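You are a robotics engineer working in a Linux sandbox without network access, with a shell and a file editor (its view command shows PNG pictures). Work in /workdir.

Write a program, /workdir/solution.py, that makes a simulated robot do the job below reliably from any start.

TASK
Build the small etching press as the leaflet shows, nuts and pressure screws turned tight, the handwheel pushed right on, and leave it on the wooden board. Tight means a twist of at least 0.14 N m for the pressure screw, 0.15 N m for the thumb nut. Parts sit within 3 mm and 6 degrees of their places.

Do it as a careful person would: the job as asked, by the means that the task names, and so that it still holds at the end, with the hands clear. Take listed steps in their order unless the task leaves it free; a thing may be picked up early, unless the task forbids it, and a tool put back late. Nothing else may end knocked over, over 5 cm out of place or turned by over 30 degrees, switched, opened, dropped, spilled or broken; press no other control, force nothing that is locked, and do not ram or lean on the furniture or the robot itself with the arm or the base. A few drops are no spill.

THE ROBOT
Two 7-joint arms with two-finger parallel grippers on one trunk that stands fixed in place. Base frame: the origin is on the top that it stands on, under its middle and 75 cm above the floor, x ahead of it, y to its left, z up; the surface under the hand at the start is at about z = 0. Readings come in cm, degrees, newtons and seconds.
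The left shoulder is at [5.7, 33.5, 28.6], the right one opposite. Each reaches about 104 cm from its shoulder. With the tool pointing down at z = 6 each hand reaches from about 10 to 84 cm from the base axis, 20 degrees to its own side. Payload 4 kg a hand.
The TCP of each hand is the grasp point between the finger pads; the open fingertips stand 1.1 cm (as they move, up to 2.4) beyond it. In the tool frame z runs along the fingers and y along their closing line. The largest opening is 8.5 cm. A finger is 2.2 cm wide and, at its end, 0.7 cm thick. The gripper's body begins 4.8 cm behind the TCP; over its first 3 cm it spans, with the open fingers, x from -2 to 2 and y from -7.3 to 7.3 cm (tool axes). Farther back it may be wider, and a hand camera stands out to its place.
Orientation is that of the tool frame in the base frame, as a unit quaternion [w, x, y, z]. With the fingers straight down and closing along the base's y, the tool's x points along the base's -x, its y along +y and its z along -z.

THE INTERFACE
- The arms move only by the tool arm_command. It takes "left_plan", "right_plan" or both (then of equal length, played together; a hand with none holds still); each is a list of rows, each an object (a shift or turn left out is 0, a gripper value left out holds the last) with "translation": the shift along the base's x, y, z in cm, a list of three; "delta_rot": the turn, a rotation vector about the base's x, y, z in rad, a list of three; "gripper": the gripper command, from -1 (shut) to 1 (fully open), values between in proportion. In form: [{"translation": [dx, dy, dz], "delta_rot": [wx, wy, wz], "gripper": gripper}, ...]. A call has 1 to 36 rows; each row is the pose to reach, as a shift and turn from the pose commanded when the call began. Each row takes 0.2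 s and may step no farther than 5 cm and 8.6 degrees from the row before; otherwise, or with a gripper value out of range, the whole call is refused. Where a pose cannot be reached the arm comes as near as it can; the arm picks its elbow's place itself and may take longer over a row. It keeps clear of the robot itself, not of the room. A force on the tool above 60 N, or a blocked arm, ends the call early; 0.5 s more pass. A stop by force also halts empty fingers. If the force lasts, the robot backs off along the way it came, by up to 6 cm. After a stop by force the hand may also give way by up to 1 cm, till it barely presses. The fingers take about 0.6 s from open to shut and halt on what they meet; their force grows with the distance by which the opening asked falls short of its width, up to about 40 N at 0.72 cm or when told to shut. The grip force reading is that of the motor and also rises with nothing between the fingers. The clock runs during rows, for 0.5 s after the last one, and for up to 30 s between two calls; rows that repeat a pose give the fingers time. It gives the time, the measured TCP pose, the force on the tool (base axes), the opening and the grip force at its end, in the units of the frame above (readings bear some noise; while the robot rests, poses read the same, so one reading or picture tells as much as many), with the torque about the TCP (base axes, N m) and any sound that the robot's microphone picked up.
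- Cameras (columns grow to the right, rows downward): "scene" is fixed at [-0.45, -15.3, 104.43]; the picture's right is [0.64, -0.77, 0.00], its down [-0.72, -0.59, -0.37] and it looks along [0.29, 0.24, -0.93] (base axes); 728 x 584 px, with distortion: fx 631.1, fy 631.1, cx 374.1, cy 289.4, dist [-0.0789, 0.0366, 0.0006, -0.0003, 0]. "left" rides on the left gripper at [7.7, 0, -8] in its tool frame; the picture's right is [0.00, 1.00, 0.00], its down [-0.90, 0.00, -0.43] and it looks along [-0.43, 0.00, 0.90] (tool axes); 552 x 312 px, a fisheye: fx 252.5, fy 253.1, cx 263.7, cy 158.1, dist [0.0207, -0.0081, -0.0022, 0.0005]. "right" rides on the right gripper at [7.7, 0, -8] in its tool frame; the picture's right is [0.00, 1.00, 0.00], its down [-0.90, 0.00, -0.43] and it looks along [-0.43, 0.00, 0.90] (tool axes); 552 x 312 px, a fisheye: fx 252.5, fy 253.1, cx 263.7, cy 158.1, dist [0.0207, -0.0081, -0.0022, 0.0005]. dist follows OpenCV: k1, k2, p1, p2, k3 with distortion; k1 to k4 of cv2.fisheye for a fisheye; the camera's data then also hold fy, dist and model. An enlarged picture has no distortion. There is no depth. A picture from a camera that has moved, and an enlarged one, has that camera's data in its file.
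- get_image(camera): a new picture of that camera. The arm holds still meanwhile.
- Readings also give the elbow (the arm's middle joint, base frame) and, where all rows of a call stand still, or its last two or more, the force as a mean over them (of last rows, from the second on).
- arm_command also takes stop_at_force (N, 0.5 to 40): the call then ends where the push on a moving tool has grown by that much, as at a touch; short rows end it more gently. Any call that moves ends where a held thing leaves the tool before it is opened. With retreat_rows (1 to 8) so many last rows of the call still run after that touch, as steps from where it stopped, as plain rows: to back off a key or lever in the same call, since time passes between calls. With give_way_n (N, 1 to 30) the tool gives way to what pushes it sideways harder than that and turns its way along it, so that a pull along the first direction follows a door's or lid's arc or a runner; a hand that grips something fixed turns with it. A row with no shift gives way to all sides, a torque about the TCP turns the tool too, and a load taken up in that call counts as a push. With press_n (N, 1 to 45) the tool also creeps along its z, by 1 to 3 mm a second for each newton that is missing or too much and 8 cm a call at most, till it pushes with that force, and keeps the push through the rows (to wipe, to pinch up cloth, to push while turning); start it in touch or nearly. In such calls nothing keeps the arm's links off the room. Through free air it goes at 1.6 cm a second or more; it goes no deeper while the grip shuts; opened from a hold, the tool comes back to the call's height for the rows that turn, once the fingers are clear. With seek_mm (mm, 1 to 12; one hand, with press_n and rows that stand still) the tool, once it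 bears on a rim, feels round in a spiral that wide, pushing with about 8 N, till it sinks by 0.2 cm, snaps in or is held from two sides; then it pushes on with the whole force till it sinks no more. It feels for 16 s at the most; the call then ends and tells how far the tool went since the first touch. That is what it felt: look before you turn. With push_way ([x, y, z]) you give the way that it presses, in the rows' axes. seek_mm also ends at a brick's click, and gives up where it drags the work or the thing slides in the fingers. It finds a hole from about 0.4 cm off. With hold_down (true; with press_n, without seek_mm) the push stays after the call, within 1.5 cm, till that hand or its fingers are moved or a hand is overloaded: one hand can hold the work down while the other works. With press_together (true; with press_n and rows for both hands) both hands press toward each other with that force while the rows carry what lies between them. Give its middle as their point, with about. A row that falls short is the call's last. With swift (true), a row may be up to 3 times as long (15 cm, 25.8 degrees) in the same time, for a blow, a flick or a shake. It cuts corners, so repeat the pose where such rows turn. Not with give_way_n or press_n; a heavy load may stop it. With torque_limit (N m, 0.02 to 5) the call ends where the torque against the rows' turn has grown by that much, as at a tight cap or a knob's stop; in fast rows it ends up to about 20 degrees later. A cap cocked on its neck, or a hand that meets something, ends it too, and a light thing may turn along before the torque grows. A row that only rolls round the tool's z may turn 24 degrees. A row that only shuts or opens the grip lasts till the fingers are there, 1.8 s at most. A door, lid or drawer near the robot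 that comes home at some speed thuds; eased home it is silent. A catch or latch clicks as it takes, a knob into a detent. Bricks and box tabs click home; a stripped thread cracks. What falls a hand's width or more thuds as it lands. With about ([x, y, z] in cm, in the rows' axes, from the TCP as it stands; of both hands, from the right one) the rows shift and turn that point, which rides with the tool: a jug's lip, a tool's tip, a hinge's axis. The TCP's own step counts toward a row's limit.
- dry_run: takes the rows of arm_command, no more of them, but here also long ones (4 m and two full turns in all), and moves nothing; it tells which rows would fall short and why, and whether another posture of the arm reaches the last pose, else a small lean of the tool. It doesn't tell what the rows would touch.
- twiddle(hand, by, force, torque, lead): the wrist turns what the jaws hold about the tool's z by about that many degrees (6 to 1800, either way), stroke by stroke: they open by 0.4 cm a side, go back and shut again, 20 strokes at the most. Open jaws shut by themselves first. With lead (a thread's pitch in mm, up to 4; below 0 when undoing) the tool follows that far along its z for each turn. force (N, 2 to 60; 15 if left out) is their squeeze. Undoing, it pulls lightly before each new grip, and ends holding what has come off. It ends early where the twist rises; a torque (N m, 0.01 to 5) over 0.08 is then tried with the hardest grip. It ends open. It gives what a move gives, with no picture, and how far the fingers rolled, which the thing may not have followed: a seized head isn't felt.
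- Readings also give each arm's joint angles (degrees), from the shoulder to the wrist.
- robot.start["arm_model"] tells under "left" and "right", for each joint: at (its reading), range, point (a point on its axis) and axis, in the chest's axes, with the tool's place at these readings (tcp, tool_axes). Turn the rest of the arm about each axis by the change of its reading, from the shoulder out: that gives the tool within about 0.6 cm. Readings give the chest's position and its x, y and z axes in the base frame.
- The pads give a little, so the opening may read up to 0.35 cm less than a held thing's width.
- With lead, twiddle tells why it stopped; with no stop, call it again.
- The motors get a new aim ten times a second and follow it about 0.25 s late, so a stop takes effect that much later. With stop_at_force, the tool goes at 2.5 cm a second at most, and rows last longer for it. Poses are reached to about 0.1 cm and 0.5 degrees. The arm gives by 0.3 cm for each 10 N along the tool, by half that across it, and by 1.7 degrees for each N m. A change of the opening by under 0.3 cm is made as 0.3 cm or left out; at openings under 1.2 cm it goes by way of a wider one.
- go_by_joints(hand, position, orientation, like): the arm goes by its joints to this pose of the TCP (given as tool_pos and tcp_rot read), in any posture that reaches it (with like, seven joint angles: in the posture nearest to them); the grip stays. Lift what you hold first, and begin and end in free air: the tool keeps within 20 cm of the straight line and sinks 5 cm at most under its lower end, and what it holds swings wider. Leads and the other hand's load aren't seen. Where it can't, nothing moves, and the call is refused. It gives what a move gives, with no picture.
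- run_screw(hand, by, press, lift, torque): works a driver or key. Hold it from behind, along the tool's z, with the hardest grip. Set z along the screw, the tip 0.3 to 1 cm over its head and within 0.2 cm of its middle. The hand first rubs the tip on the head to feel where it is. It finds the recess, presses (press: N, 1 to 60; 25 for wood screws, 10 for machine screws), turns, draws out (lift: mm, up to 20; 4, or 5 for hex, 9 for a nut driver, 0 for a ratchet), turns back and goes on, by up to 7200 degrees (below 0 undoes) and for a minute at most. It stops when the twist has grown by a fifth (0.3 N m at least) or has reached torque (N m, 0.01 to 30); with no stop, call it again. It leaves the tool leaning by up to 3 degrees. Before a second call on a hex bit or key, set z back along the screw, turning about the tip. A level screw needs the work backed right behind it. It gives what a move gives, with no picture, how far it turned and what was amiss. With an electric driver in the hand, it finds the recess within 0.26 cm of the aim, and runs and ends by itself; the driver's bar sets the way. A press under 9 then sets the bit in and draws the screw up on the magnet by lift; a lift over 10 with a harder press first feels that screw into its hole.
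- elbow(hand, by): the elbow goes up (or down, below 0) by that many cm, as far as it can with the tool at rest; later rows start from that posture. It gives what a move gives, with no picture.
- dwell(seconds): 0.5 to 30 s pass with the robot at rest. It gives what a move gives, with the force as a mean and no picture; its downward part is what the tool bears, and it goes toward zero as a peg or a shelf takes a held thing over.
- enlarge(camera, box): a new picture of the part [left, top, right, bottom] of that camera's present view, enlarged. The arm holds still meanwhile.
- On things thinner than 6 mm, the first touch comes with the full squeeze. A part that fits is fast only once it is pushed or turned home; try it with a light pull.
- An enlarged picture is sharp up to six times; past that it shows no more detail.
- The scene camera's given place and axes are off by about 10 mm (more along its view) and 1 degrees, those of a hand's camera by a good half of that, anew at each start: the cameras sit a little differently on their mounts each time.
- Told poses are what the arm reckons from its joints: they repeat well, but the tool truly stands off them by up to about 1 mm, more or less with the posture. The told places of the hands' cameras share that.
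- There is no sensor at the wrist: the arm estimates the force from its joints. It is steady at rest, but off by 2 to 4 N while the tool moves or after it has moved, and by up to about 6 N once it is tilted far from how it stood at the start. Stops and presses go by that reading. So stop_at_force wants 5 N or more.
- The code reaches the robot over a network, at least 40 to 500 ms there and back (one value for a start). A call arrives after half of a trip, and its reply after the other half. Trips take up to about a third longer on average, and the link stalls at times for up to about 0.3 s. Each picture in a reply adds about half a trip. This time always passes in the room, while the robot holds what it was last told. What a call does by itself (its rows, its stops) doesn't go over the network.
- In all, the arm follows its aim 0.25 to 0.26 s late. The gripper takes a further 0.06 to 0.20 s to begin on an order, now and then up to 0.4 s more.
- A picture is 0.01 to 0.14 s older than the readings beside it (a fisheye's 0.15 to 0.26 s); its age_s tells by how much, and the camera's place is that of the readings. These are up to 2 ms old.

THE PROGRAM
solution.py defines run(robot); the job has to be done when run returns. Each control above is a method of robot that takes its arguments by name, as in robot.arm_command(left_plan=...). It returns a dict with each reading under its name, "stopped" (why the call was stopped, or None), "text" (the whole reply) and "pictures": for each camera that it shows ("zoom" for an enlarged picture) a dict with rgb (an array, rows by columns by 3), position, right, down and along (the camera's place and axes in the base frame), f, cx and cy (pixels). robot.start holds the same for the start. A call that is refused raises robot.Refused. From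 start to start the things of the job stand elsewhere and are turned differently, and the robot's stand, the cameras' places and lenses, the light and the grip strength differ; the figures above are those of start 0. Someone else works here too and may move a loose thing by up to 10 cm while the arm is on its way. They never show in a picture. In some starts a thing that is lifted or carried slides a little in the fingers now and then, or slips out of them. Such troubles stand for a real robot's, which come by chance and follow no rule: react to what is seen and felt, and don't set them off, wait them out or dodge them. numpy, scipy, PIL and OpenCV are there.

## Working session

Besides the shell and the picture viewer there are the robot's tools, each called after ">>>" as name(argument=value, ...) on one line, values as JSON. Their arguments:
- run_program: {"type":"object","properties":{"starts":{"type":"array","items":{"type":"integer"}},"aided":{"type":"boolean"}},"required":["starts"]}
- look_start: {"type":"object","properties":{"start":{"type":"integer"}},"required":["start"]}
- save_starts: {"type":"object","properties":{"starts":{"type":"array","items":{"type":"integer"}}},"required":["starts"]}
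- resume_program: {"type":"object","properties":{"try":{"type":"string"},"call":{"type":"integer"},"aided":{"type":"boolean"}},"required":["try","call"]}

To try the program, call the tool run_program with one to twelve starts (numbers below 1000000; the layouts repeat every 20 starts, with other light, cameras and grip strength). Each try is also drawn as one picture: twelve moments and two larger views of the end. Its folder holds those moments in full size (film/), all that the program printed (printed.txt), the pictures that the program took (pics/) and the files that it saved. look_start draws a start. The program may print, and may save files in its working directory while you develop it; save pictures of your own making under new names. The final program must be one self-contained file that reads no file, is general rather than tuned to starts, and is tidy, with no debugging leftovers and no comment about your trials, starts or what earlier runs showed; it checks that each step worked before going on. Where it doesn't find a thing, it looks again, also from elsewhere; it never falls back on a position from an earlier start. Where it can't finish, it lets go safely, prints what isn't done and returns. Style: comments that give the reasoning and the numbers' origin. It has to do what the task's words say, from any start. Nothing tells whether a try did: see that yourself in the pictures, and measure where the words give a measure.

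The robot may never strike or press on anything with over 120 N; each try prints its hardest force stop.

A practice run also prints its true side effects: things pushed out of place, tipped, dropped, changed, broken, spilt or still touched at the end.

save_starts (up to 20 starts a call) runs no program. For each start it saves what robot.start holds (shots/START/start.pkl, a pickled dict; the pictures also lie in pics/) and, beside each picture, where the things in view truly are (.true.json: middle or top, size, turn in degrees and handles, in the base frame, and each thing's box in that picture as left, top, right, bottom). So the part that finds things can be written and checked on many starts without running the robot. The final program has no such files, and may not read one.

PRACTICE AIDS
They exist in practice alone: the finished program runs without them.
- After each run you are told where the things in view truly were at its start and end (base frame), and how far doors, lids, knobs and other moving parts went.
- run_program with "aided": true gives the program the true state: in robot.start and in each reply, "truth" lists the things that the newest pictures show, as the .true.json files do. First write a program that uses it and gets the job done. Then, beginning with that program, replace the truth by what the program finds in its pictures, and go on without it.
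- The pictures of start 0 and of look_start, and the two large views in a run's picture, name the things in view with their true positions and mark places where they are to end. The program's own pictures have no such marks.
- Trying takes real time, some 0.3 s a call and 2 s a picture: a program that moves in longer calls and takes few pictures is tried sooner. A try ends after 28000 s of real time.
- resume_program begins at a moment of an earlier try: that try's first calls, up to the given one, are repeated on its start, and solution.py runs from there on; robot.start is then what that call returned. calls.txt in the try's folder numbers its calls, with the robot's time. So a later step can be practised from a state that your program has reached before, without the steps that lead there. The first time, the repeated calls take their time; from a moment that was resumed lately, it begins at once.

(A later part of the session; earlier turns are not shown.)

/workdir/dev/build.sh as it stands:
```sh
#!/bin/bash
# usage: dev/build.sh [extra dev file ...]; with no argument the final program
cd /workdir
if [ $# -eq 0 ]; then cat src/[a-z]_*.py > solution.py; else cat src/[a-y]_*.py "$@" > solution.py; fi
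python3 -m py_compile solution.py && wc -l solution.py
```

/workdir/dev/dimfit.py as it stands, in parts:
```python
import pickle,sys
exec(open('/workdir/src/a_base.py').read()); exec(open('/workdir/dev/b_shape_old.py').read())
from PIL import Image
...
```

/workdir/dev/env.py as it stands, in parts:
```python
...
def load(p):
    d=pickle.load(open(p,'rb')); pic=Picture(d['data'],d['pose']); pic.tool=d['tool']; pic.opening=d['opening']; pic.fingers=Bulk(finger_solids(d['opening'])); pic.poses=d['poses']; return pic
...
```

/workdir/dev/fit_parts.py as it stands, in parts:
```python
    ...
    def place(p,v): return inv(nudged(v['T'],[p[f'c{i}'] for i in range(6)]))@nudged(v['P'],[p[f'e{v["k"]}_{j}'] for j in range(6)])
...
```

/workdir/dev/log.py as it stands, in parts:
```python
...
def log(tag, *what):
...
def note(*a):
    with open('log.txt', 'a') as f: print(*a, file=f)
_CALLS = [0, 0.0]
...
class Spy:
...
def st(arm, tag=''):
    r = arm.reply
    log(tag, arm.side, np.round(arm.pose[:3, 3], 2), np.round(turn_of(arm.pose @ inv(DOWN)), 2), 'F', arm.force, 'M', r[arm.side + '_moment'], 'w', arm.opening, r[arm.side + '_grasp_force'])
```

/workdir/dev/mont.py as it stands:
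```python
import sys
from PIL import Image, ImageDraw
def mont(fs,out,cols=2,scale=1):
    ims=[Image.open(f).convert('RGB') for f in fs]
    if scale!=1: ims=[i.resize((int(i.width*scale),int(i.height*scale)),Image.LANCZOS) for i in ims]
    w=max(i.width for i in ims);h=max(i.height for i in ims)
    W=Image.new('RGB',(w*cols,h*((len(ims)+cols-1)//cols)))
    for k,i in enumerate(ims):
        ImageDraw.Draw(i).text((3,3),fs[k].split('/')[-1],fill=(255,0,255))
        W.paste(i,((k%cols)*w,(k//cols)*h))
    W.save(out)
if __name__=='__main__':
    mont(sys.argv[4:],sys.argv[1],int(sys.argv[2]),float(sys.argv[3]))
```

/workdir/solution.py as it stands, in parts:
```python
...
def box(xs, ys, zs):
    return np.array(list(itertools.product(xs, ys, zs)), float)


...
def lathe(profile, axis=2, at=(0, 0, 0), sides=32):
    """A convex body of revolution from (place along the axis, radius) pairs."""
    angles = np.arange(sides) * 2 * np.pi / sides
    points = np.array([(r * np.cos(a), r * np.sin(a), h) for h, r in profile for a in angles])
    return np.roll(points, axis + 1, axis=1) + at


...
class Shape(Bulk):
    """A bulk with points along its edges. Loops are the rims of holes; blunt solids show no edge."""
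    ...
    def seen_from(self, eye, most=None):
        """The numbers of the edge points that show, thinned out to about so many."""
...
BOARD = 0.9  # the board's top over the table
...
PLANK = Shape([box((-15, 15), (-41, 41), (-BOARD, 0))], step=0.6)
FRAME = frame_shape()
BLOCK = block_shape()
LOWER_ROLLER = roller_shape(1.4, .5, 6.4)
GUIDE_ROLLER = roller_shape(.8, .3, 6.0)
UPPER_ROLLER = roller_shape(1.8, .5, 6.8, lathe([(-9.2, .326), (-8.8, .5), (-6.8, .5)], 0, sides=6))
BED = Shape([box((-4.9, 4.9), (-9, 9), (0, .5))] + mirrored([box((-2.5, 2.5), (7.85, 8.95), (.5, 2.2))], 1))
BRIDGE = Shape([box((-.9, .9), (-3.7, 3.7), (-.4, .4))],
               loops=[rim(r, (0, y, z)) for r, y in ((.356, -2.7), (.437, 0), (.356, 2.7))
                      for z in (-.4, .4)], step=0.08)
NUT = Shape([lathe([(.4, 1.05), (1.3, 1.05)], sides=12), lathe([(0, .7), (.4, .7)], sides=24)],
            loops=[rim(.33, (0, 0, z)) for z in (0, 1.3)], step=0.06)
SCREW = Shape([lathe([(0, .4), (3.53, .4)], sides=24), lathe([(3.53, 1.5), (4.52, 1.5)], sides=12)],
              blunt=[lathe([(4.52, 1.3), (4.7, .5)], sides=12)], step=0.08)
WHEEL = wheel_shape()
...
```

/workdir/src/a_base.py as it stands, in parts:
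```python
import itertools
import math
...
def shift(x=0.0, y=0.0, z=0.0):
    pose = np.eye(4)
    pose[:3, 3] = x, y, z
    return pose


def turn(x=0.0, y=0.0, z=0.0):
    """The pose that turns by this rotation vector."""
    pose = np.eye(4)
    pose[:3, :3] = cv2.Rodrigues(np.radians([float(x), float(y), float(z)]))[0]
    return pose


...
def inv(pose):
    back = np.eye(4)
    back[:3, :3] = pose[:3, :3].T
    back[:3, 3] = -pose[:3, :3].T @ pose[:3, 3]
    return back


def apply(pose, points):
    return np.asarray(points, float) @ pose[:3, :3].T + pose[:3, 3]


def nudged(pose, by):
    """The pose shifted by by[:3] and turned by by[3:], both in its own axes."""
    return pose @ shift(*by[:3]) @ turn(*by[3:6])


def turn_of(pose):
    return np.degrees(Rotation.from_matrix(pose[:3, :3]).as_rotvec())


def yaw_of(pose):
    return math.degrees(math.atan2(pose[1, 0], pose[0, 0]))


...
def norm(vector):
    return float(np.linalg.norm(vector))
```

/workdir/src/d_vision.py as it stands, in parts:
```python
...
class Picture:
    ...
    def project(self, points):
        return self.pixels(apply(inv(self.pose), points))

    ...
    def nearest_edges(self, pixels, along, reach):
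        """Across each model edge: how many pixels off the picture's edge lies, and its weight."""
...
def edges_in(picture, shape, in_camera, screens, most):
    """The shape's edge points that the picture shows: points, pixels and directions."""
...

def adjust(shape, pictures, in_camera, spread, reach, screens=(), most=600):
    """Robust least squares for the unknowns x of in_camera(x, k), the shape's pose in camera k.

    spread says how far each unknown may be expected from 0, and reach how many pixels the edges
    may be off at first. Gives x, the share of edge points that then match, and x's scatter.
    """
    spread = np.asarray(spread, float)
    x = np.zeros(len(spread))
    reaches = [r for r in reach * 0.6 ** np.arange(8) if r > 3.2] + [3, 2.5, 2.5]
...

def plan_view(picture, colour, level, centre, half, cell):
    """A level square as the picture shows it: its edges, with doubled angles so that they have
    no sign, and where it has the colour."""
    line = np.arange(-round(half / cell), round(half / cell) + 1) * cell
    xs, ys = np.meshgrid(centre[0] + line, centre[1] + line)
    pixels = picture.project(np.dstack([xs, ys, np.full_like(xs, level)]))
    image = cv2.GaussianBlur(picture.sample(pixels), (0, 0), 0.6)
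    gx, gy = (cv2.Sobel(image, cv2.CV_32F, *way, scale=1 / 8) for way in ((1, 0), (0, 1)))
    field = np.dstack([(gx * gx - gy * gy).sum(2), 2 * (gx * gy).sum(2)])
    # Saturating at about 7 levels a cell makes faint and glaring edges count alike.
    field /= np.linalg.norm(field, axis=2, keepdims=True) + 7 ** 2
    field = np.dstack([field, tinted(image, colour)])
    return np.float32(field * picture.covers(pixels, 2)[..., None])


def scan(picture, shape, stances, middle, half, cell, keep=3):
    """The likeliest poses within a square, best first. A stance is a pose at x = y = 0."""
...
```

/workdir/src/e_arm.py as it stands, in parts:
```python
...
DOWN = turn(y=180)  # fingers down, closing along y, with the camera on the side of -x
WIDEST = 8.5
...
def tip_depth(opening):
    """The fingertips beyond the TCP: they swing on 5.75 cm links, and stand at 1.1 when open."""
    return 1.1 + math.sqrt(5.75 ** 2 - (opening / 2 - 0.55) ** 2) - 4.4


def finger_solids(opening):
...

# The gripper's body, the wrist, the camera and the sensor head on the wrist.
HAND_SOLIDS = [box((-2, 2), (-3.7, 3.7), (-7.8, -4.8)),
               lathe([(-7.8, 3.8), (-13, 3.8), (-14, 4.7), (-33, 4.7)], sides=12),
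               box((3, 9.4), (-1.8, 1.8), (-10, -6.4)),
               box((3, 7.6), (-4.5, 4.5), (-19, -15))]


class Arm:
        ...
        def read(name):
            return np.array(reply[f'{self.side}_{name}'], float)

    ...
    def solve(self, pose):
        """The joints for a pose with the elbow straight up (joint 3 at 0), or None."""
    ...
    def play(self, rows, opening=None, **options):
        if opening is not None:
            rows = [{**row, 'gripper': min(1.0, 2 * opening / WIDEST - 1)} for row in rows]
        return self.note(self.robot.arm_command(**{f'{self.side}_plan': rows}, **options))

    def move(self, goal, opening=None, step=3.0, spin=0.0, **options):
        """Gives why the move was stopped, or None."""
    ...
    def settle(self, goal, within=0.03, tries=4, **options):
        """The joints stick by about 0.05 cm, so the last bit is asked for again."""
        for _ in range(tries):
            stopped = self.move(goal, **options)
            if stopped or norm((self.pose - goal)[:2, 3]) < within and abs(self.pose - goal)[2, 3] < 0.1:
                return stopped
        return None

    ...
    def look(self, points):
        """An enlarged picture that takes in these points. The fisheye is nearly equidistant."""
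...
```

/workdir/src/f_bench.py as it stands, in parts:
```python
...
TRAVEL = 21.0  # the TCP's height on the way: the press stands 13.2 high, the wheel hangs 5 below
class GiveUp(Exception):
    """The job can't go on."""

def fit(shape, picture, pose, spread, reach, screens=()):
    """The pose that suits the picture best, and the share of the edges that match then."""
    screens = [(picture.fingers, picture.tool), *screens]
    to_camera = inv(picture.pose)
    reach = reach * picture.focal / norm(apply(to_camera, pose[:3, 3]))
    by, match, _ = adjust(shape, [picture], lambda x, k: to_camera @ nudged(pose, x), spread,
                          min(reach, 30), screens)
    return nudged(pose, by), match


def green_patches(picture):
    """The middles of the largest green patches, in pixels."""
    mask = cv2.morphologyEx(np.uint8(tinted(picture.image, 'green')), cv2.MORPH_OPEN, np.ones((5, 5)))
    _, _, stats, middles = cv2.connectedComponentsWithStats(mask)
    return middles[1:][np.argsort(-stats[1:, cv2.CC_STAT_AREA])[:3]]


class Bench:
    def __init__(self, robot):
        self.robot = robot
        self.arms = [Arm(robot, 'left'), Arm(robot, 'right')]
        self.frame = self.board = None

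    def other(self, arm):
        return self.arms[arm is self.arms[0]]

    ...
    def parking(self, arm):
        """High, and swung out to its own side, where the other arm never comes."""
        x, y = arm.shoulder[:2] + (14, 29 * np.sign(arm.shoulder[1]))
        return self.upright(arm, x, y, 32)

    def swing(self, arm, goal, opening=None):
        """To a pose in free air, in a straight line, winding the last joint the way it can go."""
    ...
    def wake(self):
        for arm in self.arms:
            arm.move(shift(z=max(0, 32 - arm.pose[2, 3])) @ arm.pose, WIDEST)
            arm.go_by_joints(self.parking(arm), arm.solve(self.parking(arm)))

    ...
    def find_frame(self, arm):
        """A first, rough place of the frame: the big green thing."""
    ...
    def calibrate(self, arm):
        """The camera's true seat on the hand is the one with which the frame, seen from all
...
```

View /tmp/a.png

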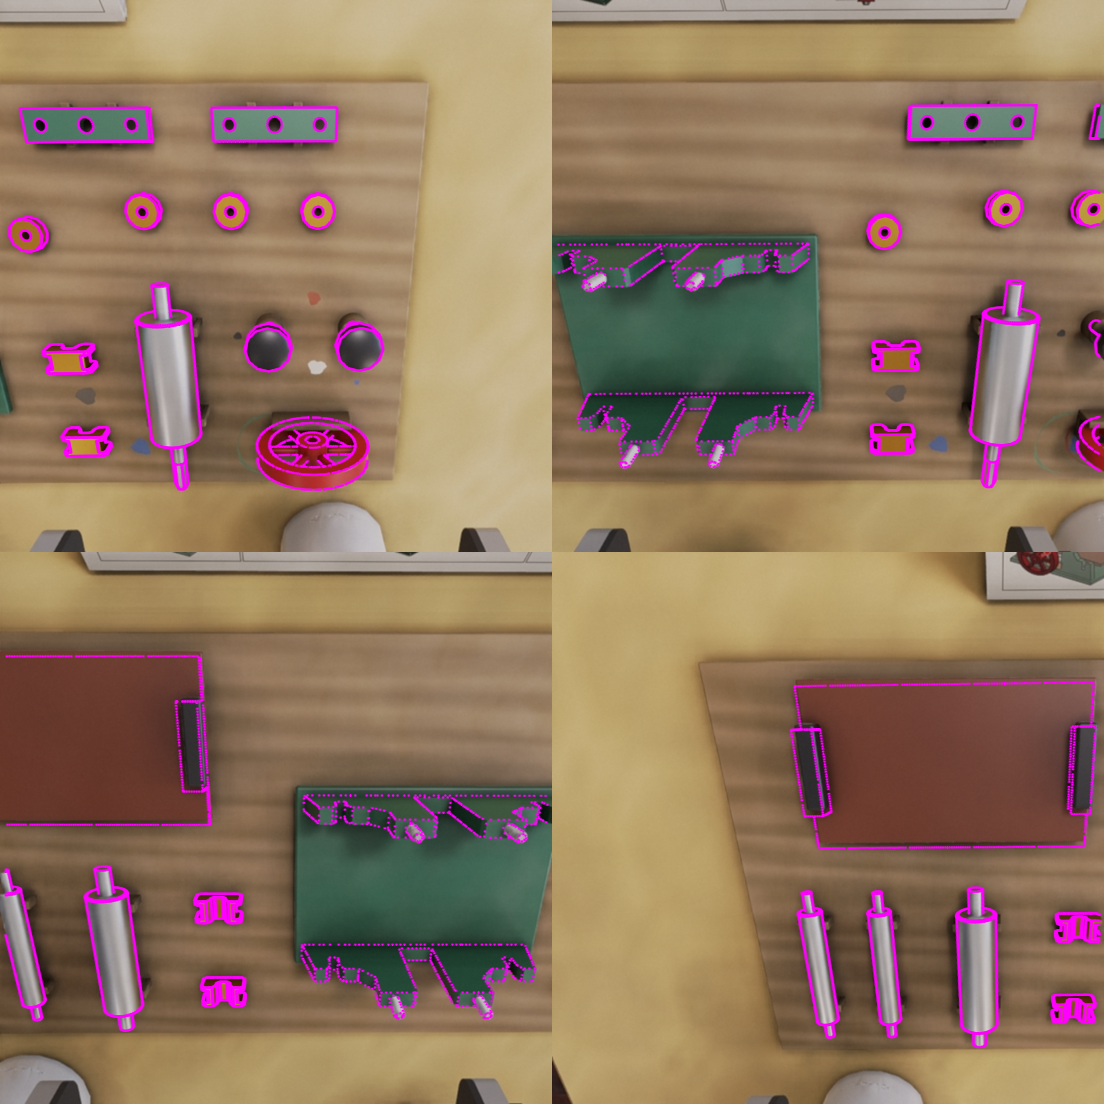

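```bash
cd /workdir && python3 - <<'EOF'
import json
for n in range(20):
    t=json.load(open(f'shots/{n}/pics/000_scene.true.json'))['things']
    print(n,[(x['centre'][:2],x['yaw'],x['tilt']) for x in t if x['name'] in('thumb nut',) or x['name']=='bearing block' and abs(x['yaw'])!=90])
EOF
python3 dev/mont.py /tmp/a.png 2 1 runs/007_start11/v008_sv.jpg runs/007_start11/v007_sv.jpg
```

```text
0 [([37.9, -2.5], 1.0, 0)]
1 [([33.6, -12.3], 33.0, 0)]
2 [([41.1, -10.5], 174.0, 0)]
3 [([34.3, -13.6], 180.0, 0), ([40.0, -14.4], -90.0, 0)]
4 [([47.0, -16.1], 102.0, 0)]
5 [([42.5, -5.1], 119.0, 0)]
6 [([40.5, -5.6], -112.0, 0)]
7 [([35.1, -1.5], 30.0, 0)]
8 [([36.9, -7.0], 104.0, 0)]
9 [([33.6, 3.6], 143.0, 0)]
10 [([43.6, 11.4], 130.0, 0), ([41.3, 4.5], -51.0, 0)]
11 [([44.9, -3.9], -91.0, 0), ([40.0, -9.4], -90.0, 0)]
12 [([40.0, -14.4], -90.0, 0)]
13 [([45.0, -5.4], -20.0, 0), ([46.7, -10.5], -67.0, 0)]
14 [([40.0, -19.4], -90.0, 0)]
15 [([40.0, -9.4], -90.0, 0)]
16 [([40.0, -9.4], -90.0, 0)]
17 [([40.0, -9.4], -90.0, 0)]
18 [([40.0, -9.4], -90.0, 0)]
19 [([40.0, -9.4], -90.0, 0)]
```

View /tmp/a.png

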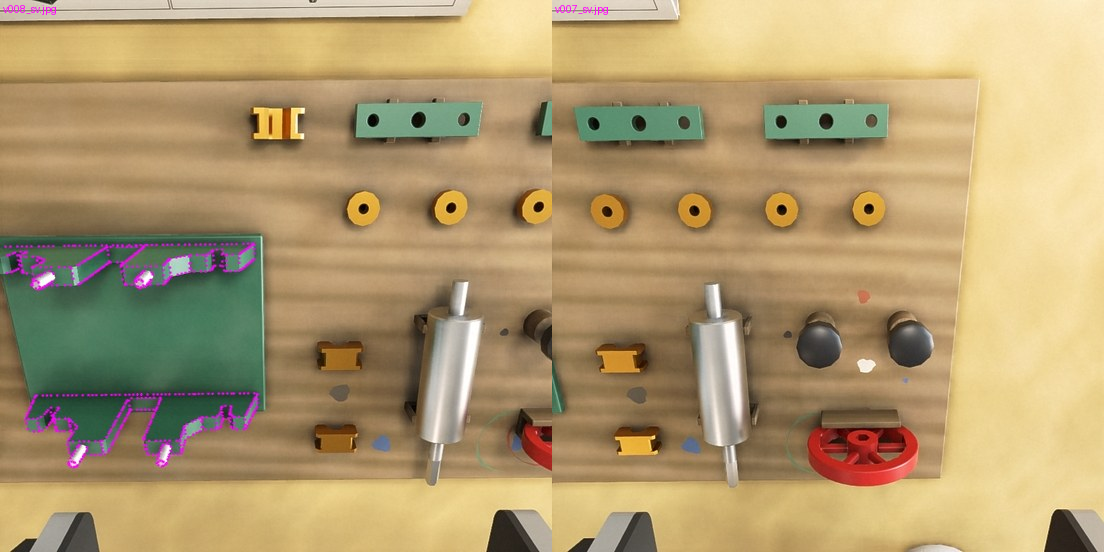

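```bash
cd /workdir && cat > src/e_kinds.py <<'EOF'
# ----------------------------------------------------------------------------------------------
# How each kind of part lies about, is gripped and goes into the frame
# ----------------------------------------------------------------------------------------------

class Grip:
    """The tool's pose on a part: the fingertips at a point, closing along y turned by yaw, and
    leaning about their closing line. The pads are meant to meet the part a little above the tips."""

    def __init__(self, width, tips, yaw=0.0, lean=0.0, roll=0.0):
        self.width, self.lean = width, lean
        self.pose = (turn(x=roll) @ shift(*tips) @ turn(z=yaw) @ turn(y=lean)
                     @ shift(z=tip_depth(width)) @ DOWN)


class Kind:
    """turns leave the part the same; rests are the ways that it lies on a top at z = 0, first
    the one in which it is laid out; period is the turn about the vertical that repeats those."""

    def __init__(self, name, shape, count, turns, grips, rests, period=180):
        self.name, self.shape, self.count = name, shape, count
        self.turns, self.grips, self.rests, self.period = turns, grips, rests, period

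    def stances(self, rest, level, cell):
        """So many that the rim moves by about three cells from one to the next."""
        count = math.ceil(math.radians(self.period) * self.shape.radius / (3.2 * cell))
        return [shift(z=level) @ turn(z=k * self.period / count) @ rest for k in range(count)]


def turns(axis, step, *others):
    rounds = [turn(**{axis: angle}) for angle in range(0, 360, step)]
    return rounds + [other @ pose for other in others for pose in rounds]


def roller_kind(name, shape, count, radius, *flips):
    """Rollers are laid out in cradles 0.7 high. The tips reach 0.7 or more below the axis."""
    grips = [Grip(2 * radius, (0, 0, -min(1.0, radius - 0.1)), yaw) for yaw in (0, 180)]
    return Kind(name, shape, count, turns('x', 10, *flips), grips,
                [shift(z=radius + 0.7), shift(z=radius)], 180 if flips else 360)


HALF_ROUND = turn(z=180)
# Larger things come first: they are the surer finds and rule out false ones in their place.
KINDS = {kind.name: kind for kind in [
    Kind('bed', BED, 1, turns('z', 180), [Grip(1.2, (0, 8.4, .6), yaw) for yaw in (0, 180)],
         [shift(z=1.2), shift()]),
    roller_kind('upper roller', UPPER_ROLLER, 1, 1.8),
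    roller_kind('lower roller', LOWER_ROLLER, 1, 1.4, HALF_ROUND),
    roller_kind('guide roller', GUIDE_ROLLER, 2, .8, HALF_ROUND),
    Kind('handwheel', WHEEL, 1, turns('x', 60, HALF_ROUND), [], [shift(z=4.0)]),
    Kind('bridge', BRIDGE, 2, turns('z', 180, turn(y=180)), [Grip(7.4, (0, 0, -.3))],
         [shift(z=1.1), shift(z=.4)]),
    Kind('pressure screw', SCREW, 2, turns('z', 30), [Grip(2.9, (0, 0, 3.5), 15)], [shift()], 30),
    Kind('bearing block', BLOCK, 4, turns('z', 180),
         [Grip(1.65, (0, 0, -.55 + .02 * abs(lean)), 90, lean) for lean in (0, -10, 10, -20, 20)],
         [shift(z=.8), shift(z=.8) @ turn(y=180)]),
    Kind('thumb nut', NUT, 4, turns('z', 30), [Grip(2.03, (0, 0, .35), 15)], [shift()], 30)]}

# An upper block is held by its top 0.65 only, since the roller's barrel stands right beside it.
TOP_GRIP = Grip(1.65, (0, 0, .15), 90)
TOP_GRIP.pose = turn(y=180) @ TOP_GRIP.pose


class Part:
    def __init__(self, kind, pose):
        self.kind, self.shape, self.pose = kind, kind.shape, pose


EOF
mv src/e_arm.py src/e_1arm.py 2>/dev/null; mv src/e_1arm.py src/e_arm.py; ls src
python3 - <<'EOF'
s=open('/workdir/src/f_bench.py').read()
a=s.index('def fit('); b=s.index('def green_patches')
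s=s[:a]+'''def fit(shape, picture, pose, spread, reach, screens=(), pivot=None):
    """The pose that suits the picture best, and the share of the edges that match then.

    spread is how far it may shift along and turn about the axes of pivot (else its own), and
    reach how many cm its edges may be off.
    """
    pivot = pose if pivot is None else pivot
    to_camera, from_pivot = inv(picture.pose), inv(pivot) @ pose
    reach = reach * picture.focal / norm(apply(to_camera, pivot[:3, 3]))
    by, match = adjust(shape, picture, lambda x: to_camera @ nudged(pivot, x) @ from_pivot, spread,
                       min(reach, 30), [(picture.fingers, picture.tool), *screens])
    return nudged(pivot, by) @ from_pivot, match


'''+s[b:]
open('/workdir/src/f_bench.py','w').write(s)
s=open('/workdir/src/d_vision.py').read()
a=s.index('def adjust('); b=s.index('def plan_view')
s=s[:a]+'''def adjust(shape, picture, in_camera, spread, reach, screens):
    """Robust least squares for the unknowns x of in_camera(x), the shape's pose in the camera.

    spread says how far each unknown may be expected from 0, and reach how many pixels the edges
    may be off at first. Gives x and the share of the edge points that then match.
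    """
    spread = np.asarray(spread, float)
    x = np.zeros(len(spread))
    for reach in [r for r in reach * 0.6 ** np.arange(8) if r > 3.2] + [3, 2.5, 2.5]:
        points, pixels, along = edges_in(picture, shape, in_camera(x), screens, 500)
        if len(points) < 12:
            return x, 0.0
        across, offset, weight = picture.nearest_edges(pixels, along, reach)
        moved = [picture.pixels(apply(in_camera(x + 1e-3 * unit), points)) - pixels
                 for unit in np.eye(len(x))]
        slope = 1e3 * (np.array(moved) * across).sum(axis=2).T
        step = np.zeros(len(x))
        for _ in range(6):
            # Neighbouring points share their errors, so four of them count as one.
            trust = weight / (1 + ((slope @ step - offset) / (reach / 3)) ** 2) / 4
            firmness = slope.T @ (slope * trust[:, None]) + np.diag(spread ** -2)
            step = np.linalg.solve(firmness, slope.T @ (trust * offset) - x / spread ** 2)
        x = x + step
    # The shapes are true to about 0.02 cm, which in a close picture is more than a pixel.
    near = max(1.2, 0.025 * picture.focal / norm(in_camera(x)[:3, 3]))
    return x, float(np.mean(np.minimum(1, 2 * weight) * (abs(slope @ step - offset) < near)))


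'''+s[b:]
open('/workdir/src/d_vision.py','w').write(s)
s=open('/workdir/src/e_arm.py').read()
s=s.replace('''# The gripper's body, the wrist, the camera and the sensor head on the wrist.
HAND_SOLIDS = [box((-2, 2), (-3.7, 3.7), (-7.8, -4.8)),
               lathe([(-7.8, 3.8), (-13, 3.8), (-14, 4.7), (-33, 4.7)], sides=12),
               box((3, 9.4), (-1.8, 1.8), (-10, -6.4)),
               box((3, 7.6), (-4.5, 4.5), (-19, -15))]
''','''@functools.cache
def hand_shape(opening):
    """The fingers, the gripper's body, the wrist, the camera and the sensor head on the wrist."""
    return Shape('black', finger_solids(opening) + [
        box((-2, 2), (-3.7, 3.7), (-7.8, -4.8)), lathe([(-7.8, 3.8), (-14, 3.8)], sides=12),
        lathe([(-14, 4.7), (-33, 4.7)], sides=12), box((3, 9.4), (-1.8, 1.8), (-10, -6.4)),
        box((3, 7.6), (-4.5, 4.5), (-19, -15))], step=1.0)
''')
open('/workdir/src/e_arm.py','w').write(s)
s=open('/workdir/src/a_base.py').read()
s=s.replace("import itertools","import functools\nimport itertools")
open('/workdir/src/a_base.py','w').write(s)
s=open('/workdir/src/f_bench.py').read()
s=s.replace("        self.frame = self.board = None\n","        self.frame = self.board = None\n        self.loose = []  # parts, with their poses in the base frame\n        self.built = []  # parts, with their poses in the frame\n")
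s=s.rstrip('\n')+'''

    def find_board(self, arm):
        self.swing(arm, self.raised(arm, shift(*self.frame[:2, 3], 0) @ HALF_ROUND @ DOWN, 34))
        picture = arm.look(apply(self.frame, box((-18, 18), (-46, 46), (0, 0))))
        stances = [shift(z=BOARD) @ turn(z=yaw_of(self.frame) + yaw) for yaw in range(-20, 21)]
        for _, guess in scan(picture, PLANK, stances, self.frame[:2, 3], 10, 0.3):
            pose, match = fit(PLANK, picture, guess, [1, 1, .01, .01, .01, 1], 1)
            log('board', picture, PLANK, pose, match)
            if match > 0.4:
                self.board = pose
                return True
        return False

    # Finding the loose parts

    def things(self, but=None):
        """Everything known, as shapes with their poses."""
        return ([(FRAME, self.frame)] + [(p.shape, self.frame @ p.pose) for p in self.built if p is not but]
                + [(p.shape, p.pose) for p in self.loose if p is not but])

    def level(self, point):
        """The height of the top under this point."""
        return BOARD if (abs(apply(inv(self.board), [*point[:2], 0])[:2]) < (15, 41)).all() else 0.0

    def identify(self, kind, picture, near, half, but=None):
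        """The pose of a part of this kind near a point, or None. Of the ways that it may lie,
        that one wins which explains the most edge: a plainer outline often fits a richer one."""
        distance = norm(picture.pose[:3, 3] - near)
        cell = max(distance / 300, kind.shape.radius / 45)
        others = [(shape, pose) for shape, pose in self.things(but)
                  if norm(pose[:3, 3] - near) < shape.radius + kind.shape.radius + 4]
        best, most = None, 0
        for rest in kind.rests:
            stances = kind.stances(rest, self.level(near), cell)
            for _, guess in scan(picture, kind.shape, stances, near, half, cell, keep=2):
                pose, match = fit(kind.shape, picture, guess, [.3, .3, .03, .3, .3, 5], 3 * cell,
                                  others, shift(*guess[:3, 3]))
                shown = len(kind.shape.seen_from(apply(inv(pose), picture.pose[:3, 3])))
                if (match - 0.5) * shown > most and not self.taken(kind.shape, pose, but):
                    best, most = pose, (match - 0.5) * shown
        return best

    def taken(self, shape, pose, but=None):
        """Whether a known thing fills a good part of that place."""
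        return any((other.distance(apply(inv(at) @ pose, shape.inner)) < 0.1).mean() > 0.1
                   for other, at in self.things(but) if norm(at[:3, 3] - pose[:3, 3]) < 20)

    def survey(self, yaw=180):
        """Four overlapping pictures along the board, searched in tiles of 11 cm: within one of
        those a part looks about the same."""
        pictures = []
        for y in (30, 10, -10, -30):
            middle = self.board @ shift(y=y)
            above = shift(*middle[:2, 3], 30) @ turn(z=yaw_of(middle) + yaw) @ DOWN @ shift(3)
            arm = min(self.arms, key=lambda arm: norm(above[:2, 3] - arm.shoulder[:2])
                      + 15 * (arm is not self.busy))
            self.travel(arm, self.raised(arm, above, 0), WIDEST)
            pictures.append(arm.look(apply(middle, box((-16, 16), (-16, 16), (0, 1)))))
        tiles = [apply(self.board, (x, y, 0)) for x in (-11, 0, 11) for y in np.arange(-38.5, 39, 11)]
        views = [min(pictures, key=lambda p: abs(p.project(tile) - p.size / 2).max()) for tile in tiles]
        self.loose = []
        for kind in KINDS.values():
            missing = kind.count - sum(part.kind is kind for part in self.built)
            cell = max(0.12, kind.shape.radius / 35)
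            stances = [pose for rest in kind.rests[:2] for pose in kind.stances(rest, BOARD, cell)]
            guesses = [(score, pose, picture) for tile, picture in zip(tiles, views) if missing
                       for score, pose in scan(picture, kind.shape, stances, tile, 6, cell)]
            for score, guess, picture in sorted(guesses, key=lambda entry: -entry[0]):
                if missing and score > 0.55 and not self.taken(kind.shape, guess):
                    pose = self.identify(kind, picture, guess[:3, 3], 1)
                    if pose is not None:
                        self.loose.append(Part(kind, pose))
                        missing -= 1
            log('survey', kind.name, missing, *[p.pose for p in self.loose if p.kind is kind])
        for picture in pictures:
            log('survey', picture, *[v for part in self.loose for v in (part.shape, part.pose)][:0])

    # Getting about

    def room(self, arm, tool, opening, things):
        """The least gap between the hand and these things, the table and the robot."""
        hand = hand_shape(round(opening, 1))
        spots = apply(tool, np.vstack([hand.points, hand.corners]))
        # Behind the board the leaflet stands, leaning back by 30 degrees.
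        behind = 16.5 + 0.55 * spots[:, 2] - apply(inv(self.board), spots)[:, 0]
        # The robot keeps a hand 7 cm from an arm's foot and 9.5 from its shoulder and the trunk.
        posts = [np.hypot(*(spots[:, :2] - each.shoulder[:2]).T)
                 - np.where((spots[:, 2] > 20) & (each is not arm), 9.5, 7) for each in self.arms]
        gaps = [spots[:, 2].min() - self.level(tool[:3, 3]), behind.min(), np.min(posts),
                np.hypot(*spots[:, :2].T).min() - 9.5]
        for shape, pose in things:
            if norm(pose[:3, 3] - tool[:3, 3]) < shape.radius + 14:
                gaps.append(shape.distance(apply(inv(pose), spots)).min())
                gaps.append(hand.distance(apply(inv(tool) @ pose, shape.points[::7])).min())
        return min(gaps)

    def raised(self, arm, pose, by):
        """The pose so much higher, and as far toward the frame as it takes to be in reach."""
        pose = shift(z=by) @ pose
        way = (self.frame[:2, 3] - pose[:2, 3]) / (norm(self.frame[:2, 3] - pose[:2, 3]) + 1e-9)
        for step in np.arange(0, 25, 1.5):
            moved = shift(*way * step) @ pose
            if arm.solve(moved) is not None and (
                    self.board is None or self.room(arm, moved, WIDEST, []) > 0):
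                return moved
        return None

    def aloft(self, arm, pose):
        return self.raised(arm, pose, max(0, TRAVEL - pose[2, 3]))

    def rise(self, arm):
        if arm.pose[2, 3] < TRAVEL - 0.5:
            goal = self.aloft(arm, arm.pose)
            return arm.move(shift(z=TRAVEL - arm.pose[2, 3]) @ arm.pose if goal is None else goal)
        return None

    def park(self, arm):
        self.rise(arm)
        self.swing(arm, self.parking(arm), WIDEST)

    def travel(self, arm, goal, opening=None):
        """Up, across and down to a pose, with the other arm parked. Gives why it stopped, or None."""
        if self.busy not in (None, arm):
            self.park(self.busy)
        self.busy = arm
        return (self.rise(arm) or self.swing(arm, self.aloft(arm, goal), opening)
                or (arm.move(goal) if goal[2, 3] < TRAVEL else None))

    def strain(self, arm, tool, openings, things, least):
        """How ill a pose suits the arm: by lean, by joints near their ends and by lack of room.
        None if it can't be taken, or leaves less room than least."""
        lean = math.degrees(math.acos(min(1, -tool[2, 2])))
        joints = arm.solve(tool) if lean < 42 else None
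        if joints is None or arm.solve(shift(z=3) @ tool) is None:
            return None
        room = min(self.room(arm, tool, opening, things) for opening in openings)
        if room < least or self.aloft(arm, tool) is None:
            return None
        return (lean / 10 + max(0, abs(joints[3] - 90) - 40) / 12 + max(0, abs(joints[6]) - 120) / 30
                + 3 * max(0, 0.6 - room))


'''
s=s.replace("        self.frame = self.board = None\n","        self.frame = self.board = self.busy = None\n")
open('/workdir/src/f_bench.py','w').write(s)
EOF
cat > src/g_job.py <<'EOF'
# ----------------------------------------------------------------------------------------------
# The job
# ----------------------------------------------------------------------------------------------

class Step:
    """A part's place in the frame. It meets the frame entry cm above that, and is let go of
    at the latest short cm above it."""

    def __init__(self, name, seat, entry, short=0.0, grips=None):
        self.kind, self.seat, self.entry, self.short = KINDS[name], seat, entry, short
        self.grips = grips or self.kind.grips


# The leaflet's order. Heights follow from the stack: slot floor 1.4, block 0.7 under the
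# journal, lower roller 2.6 + 1.4, bed 0.5, upper roller 1.8, cheeks 7.8, bridge 0.8.
STEPS = ([Step('bearing block', shift(x, 0, 2.2), 6.4) for x in (5.5, -5.5)]
         + [Step('lower roller', shift(z=2.6), 5.7)]
         + [Step('guide roller', shift(0, y, 3.2), 1.7) for y in (-6.2, 6.2)]
         + [Step('bed', shift(z=4.0), 5.7), Step('upper roller', shift(z=6.3), 2.0)]
         + [Step('bearing block', shift(x, 0, 6.7) @ turn(y=180), 1.9, 1.35, [TOP_GRIP]) for x in (5.5, -5.5)]
         + [Step('bridge', shift(x, 0, 8.2), 1.9) for x in (5.5, -5.5)]
         + [Step('thumb nut', shift(x, y, 8.6), 1.1) for x in (5.5, -5.5) for y in (2.7, -2.7)]
         + [Step('pressure screw', shift(x, 0, 7.5), 1.1) for x in (5.5, -5.5)]
         + [Step('handwheel', shift(-7.7, 0, 6.3), 0)])


class Plan:
    """Which arm takes which part with which grip; the turns pick among the part's equal poses."""

    def __init__(self, arm, grip, part, take_turn, put_turn, short):
        self.arm, self.grip, self.part, self.short = arm, grip, part, short
        self.take, self.put_turn = part.pose @ take_turn @ grip.pose, put_turn


def padded(shape, pose, margin):
    return apply(pose, shape.bounds + margin * np.sign(shape.bounds - shape.bounds.mean(axis=0)))


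class Job(Bench):
    def prepare(self):
        self.wake()
        self.find_frame(self.arms[0])
        for arm in self.arms:
            if self.busy is not None:
                self.park(self.busy)
            self.busy = arm
            if not (self.calibrate(arm) or self.calibrate(arm)):
                raise GiveUp(f'the {arm.side} camera could not be set true')
        if not self.find_board(self.busy):
            raise GiveUp('the board is not to be seen')
        self.survey()

    def plan(self, step):
        """The easiest way to bring one of the loose parts to the step's place, or None."""
        best, least = None, math.inf
        for arm, grip in itertools.product(self.arms, step.grips):
            puts = []
            for put_turn in step.kind.turns:
                # A leaning hand may have to let go early; the part then slides down its slot.
                for short in step.short + np.arange(0, 4 if grip.lean else 0.1, 0.5):
                    tool = shift(z=short) @ self.frame @ step.seat @ put_turn @ grip.pose
                    strain = self.strain(arm, tool, (grip.width, min(WIDEST, grip.width + 0.8)),
                                         self.things(), 0.3 if grip.lean else 0.02)
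                    if strain is not None:
                        puts.append((strain, tool, put_turn, short))
                        break
            for part, take_turn in itertools.product(self.loose, step.kind.turns):
                if part.kind is step.kind and puts:
                    tool = part.pose @ take_turn @ grip.pose
                    strain = self.strain(arm, tool, (grip.width, min(WIDEST, grip.width + 1.2)),
                                         self.things(part), 0.1)
                    for more, put, put_turn, short in puts if strain is not None else ():
                        # Turning costs time, and swings a long part about.
                        cost = (strain + more + 0.7 * (arm is not self.busy)
                                + norm(turn_of(put @ inv(tool))) / 1000 * (2 + step.kind.shape.radius))
                        if cost < least:
                            best, least = Plan(arm, grip, part, take_turn, put_turn, short), cost
        log('plan', step.kind.name, least, *([best.arm.side, best.take @ inv(DOWN), best.short] if best else []))
        return best

    def fetch(self, step):
        """Takes up a part for the step. Gives the plan and the part's pose in the tool."""
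        for attempt in range(8):
            plan = self.plan(step)
            if plan is None:
                self.survey((180, 90, -90)[attempt % 3])
                continue
            arm, part, grip = plan.arm, plan.part, plan.grip
            self.travel(arm, self.raised(arm, plan.take, 7), WIDEST)
            picture = arm.look(padded(part.shape, part.pose, 1.5))
            pose = self.identify(part.kind, picture, part.pose[:3, 3], 1.5, part)
            if pose is None:
                log('gone', picture)
                self.survey()
                continue
            log('take', picture, part.shape, pose)
            part.pose = pose
            take = min((pose @ each @ grip.pose for each in part.kind.turns),
                       key=lambda tool: norm(turn_of(tool @ inv(plan.take))))
            if norm(turn_of(take @ inv(plan.take))) > 20:
                continue
            if self.take(arm, take, grip):
                self.loose.remove(part)
                return plan, inv(grip.pose)
        raise GiveUp(f'no {step.kind.name} could be taken up')

    def take(self, arm, tool, grip):
        """Down round the part, shut, and up. Whether the hand has it then."""
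        opening = min(WIDEST, grip.width + 1.2)
        stopped = (arm.move(shift(z=4) @ tool, opening) or arm.settle(shift(z=2.5) @ tool, 0.08)
                   or arm.move(tool, step=1, stop_at_force=10))
        st(arm, 'down')
        if not stopped and abs(arm.grip(0) - grip.width) < 0.25:
            st(arm, 'shut')
            if not arm.move(shift(z=3) @ arm.pose, step=1) and arm.opening > grip.width - 0.3:
                return True
        st(arm, 'missed')
        arm.grip(opening)
        arm.move(shift(z=3) @ arm.pose, step=1)
        return False

    def sight(self, arm, step, held):
        """The part in the hand and the frame, both from one picture, so that what is wrong with
        the camera's place drops out. Gives the part's pose in the tool, or None."""
        shape = step.kind.shape
        mouth = self.frame @ shift(z=step.entry) @ step.seat
        picture = arm.look(np.vstack([padded(shape, arm.pose @ held, 0.5), padded(shape, mouth, 0.5),
                                      apply(self.frame, box((0, 0), (-3.6, 3.6), (7, 9)) + (step.seat[0, 3], 0, 0))]))
        # Between flat pads a part can only slide along x and z, and tip about y.
        pivot = arm.pose @ shift(z=tip_depth(arm.opening) - 0.5)
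        pose, match = fit(shape, picture, arm.pose @ held, [.2, .05, .2, .5, 2, .5], 0.3, pivot=pivot)
        screens = self.things()[1:] + [(shape, pose)]
        frame, frame_match = fit(FRAME, picture, self.frame, [.3, .3, .03, .1, .1, .5], 0.25, screens,
                                 shift(*mouth[:3, 3]))
        log('sight', picture, shape, pose, FRAME, frame, match, frame_match, 'slid', inv(pivot) @ pose @ inv(arm.pose @ held) @ pivot)
        if frame_match > 0.5:
            self.frame = frame
        return inv(arm.pose) @ pose if match > 0.5 else None

    def insert(self, step, plan, held):
        arm, seat = plan.arm, step.seat @ plan.put_turn
        self.travel(arm, shift(z=step.entry + 1.5) @ self.frame @ seat @ inv(held))
        for attempt in range(4):
            held = self.sight(arm, step, held)
            if held is None:
                raise GiveUp('lost')
            goal = self.frame @ seat @ inv(held)
            for above in (0.9, 0.5):
                arm.move(shift(z=step.entry + above) @ goal)
                log('off', (arm.pose - goal)[:3, 3])
            arm.settle(shift(z=step.entry + 0.2) @ goal, 0.025, 3)
            log('off', (arm.pose - goal)[:3, 3], turn_of(arm.pose @ inv(goal)))
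            stopped = arm.move(shift(z=plan.short) @ goal, step=0.3, stop_at_force=8)
            st(arm, 'in'); log('off', (arm.pose - goal)[:3, 3])
            if stopped and arm.pose[2, 3] > goal[2, 3] + step.entry - 0.3:
                arm.play([{}] * 3, press_n=8, seek_mm=2)
                st(arm, 'sought'); log('off', (arm.pose - goal)[:3, 3])
                stopped = arm.move(shift(z=plan.short + goal[2, 3] - arm.pose[2, 3]) @ arm.pose, step=0.3, stop_at_force=8)
                st(arm, 'in'); log('off', (arm.pose - goal)[:3, 3])
            if arm.pose[2, 3] < goal[2, 3] + plan.short + 0.3:
                return
            arm.move(shift(z=step.entry + 1.5) @ goal, step=1)
        raise GiveUp('it does not go in')

    def let_go(self, arm, width):
        arm.grip(min(WIDEST, width + 0.8))
        arm.move(shift(z=max(5, 14 - arm.pose[2, 3])) @ arm.pose, step=1.5)

    def inspect(self, arm, step):
        """The part's pose in the frame, as seen from above it."""
        arm.grip(WIDEST)
        shape, seat = step.kind.shape, self.frame @ step.seat
        picture = arm.look(padded(shape, seat, 2))
        pose, match = fit(shape, picture, seat, [.1, .1, .3, 2, 2, 1], 0.3, self.things(), shift(*seat[:3, 3]))
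        log('seated', picture, shape, pose, match, inv(self.frame) @ pose)

    def do(self, step):
        plan, held = self.fetch(step)
        self.insert(step, plan, held)
        self.let_go(plan.arm, plan.grip.width)
        self.inspect(plan.arm, step)
        self.built.append(Part(step.kind, step.seat))


EOF
cat >> dev/log.py <<'EOF'
def save_state(job, k):
    pickle.dump(dict(k=k, mounts=[a.mount for a in job.arms], frame=job.frame, board=job.board, busy=job.busy.side,
        loose=[(p.kind.name, p.pose) for p in job.loose], built=[(p.kind.name, p.pose) for p in job.built]), open(f'state{k}.pkl', 'wb'))
    note(f'STATE {k} after call {_CALLS[0]}')
def load_state(job, path):
    d = pickle.load(open(path, 'rb'))
    for a, m in zip(job.arms, d['mounts']):
        a.mount = m
        if a.side == d['busy']: job.busy = a
    job.frame, job.board = d['frame'], d['board']
    job.loose = [Part(KINDS[n], p) for n, p in d['loose']]; job.built = [Part(KINDS[n], p) for n, p in d['built']]
    return d['k']
EOF
cat > dev/x_3.py <<'EOF'
def run(robot):
    job = Job(Spy(robot)); job.prepare()
    for k, step in enumerate(STEPS[:11]):
        save_state(job, k); job.do(step)
    save_state(job, 11)
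EOF
dev/build.sh dev/log.py dev/x_3.py; python3 -c "
import time; t=time.time(); exec(open('/workdir/solution.py').read()); print(time.time()-t)"
```

```text
a_base.py
b_shape.py
c_kit.py
d_vision.py
e_arm.py
e_kinds.py
f_bench.py
1157 solution.py
1.8546929359436035
```

>>> run_program(starts=[0])

```text
start 0: the program ran to its end; ended at 680 s after 342 calls; force stops 0; side effects: none; picture: runs/008_start0/film.png
truly, at the start (base frame, cm): small press frame middle [31.8, 11.1, 5.8], turned -90.0 degrees; wooden board top [32.8, 11.1, 0.0], turned -90.0 degrees; bearing block middle [22.8, 25.6, 1.7], turned -90.0 degrees; bearing block middle [22.8, -3.4, 1.7], turned 90.0 degrees; guide roller middle [26.8, 40.1, 2.4], turned -90.0 degrees; bearing block middle [29.8, 25.6, 1.7], turned -90.0 degrees; bearing block middle [29.8, -3.4, 1.7], turned 90.0 degrees; guide roller middle [26.8, 45.1, 2.4], turned -90.0 degrees; lower roller middle [26.8, 33.1, 3.0], turned -90.0 degrees; upper roller middle [27.6, -10.9, 3.4], turned -90.0 degrees; press bed middle [41.3, 34.6, 3.2], turned -90.0 degrees; handwheel middle [23.8, -20.9, 4.9], turned -90.0 degrees; press bridge middle [45.0, -7.3, 2.0], turned -90.0 degrees; press bridge middle [45.0, -18.5, 2.0], turned -90.0 degrees; pressure screw middle [31.8, -17.9, 3.3], turned -90.0 degrees; thumb nut middle [37.9, -2.5, 1.6], turned 1.0 degrees
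truly, at the end (base frame, cm): small press frame middle [31.8, 11.1, 5.8], turned -90.0 degrees; wooden board top [32.8, 11.1, 0.0], turned -90.0 degrees; bearing block middle [37.3, 11.1, 3.1], turned -90.0 degrees; bearing block middle [37.3, 11.1, 7.7], turned 90.0 degrees; guide roller middle [31.8, 17.3, 4.1], turned -90.0 degrees; bearing block middle [26.4, 11.1, 3.1], turned -90.0 degrees; bearing block middle [26.4, 11.1, 7.8], turned 90.0 degrees; guide roller middle [31.7, 4.9, 4.1], turned -90.0 degrees; lower roller middle [31.8, 11.1, 3.5], turned -90.0 degrees; upper roller middle [30.7, 11.1, 7.3], turned -90.0 degrees; press bed middle [31.9, 10.9, 6.0], turned -90.0 degrees; handwheel middle [23.8, -20.9, 4.9], turned -90.0 degrees; press bridge middle [26.4, 11.1, 9.1], turned -90.0 degrees; press bridge middle [37.4, 11.1, 9.1], turned -90.0 degrees; pressure screw middle [31.8, -17.9, 3.3], turned -90.0 degrees; thumb nut middle [37.9, -2.5, 1.6], turned 1.0 degrees
```

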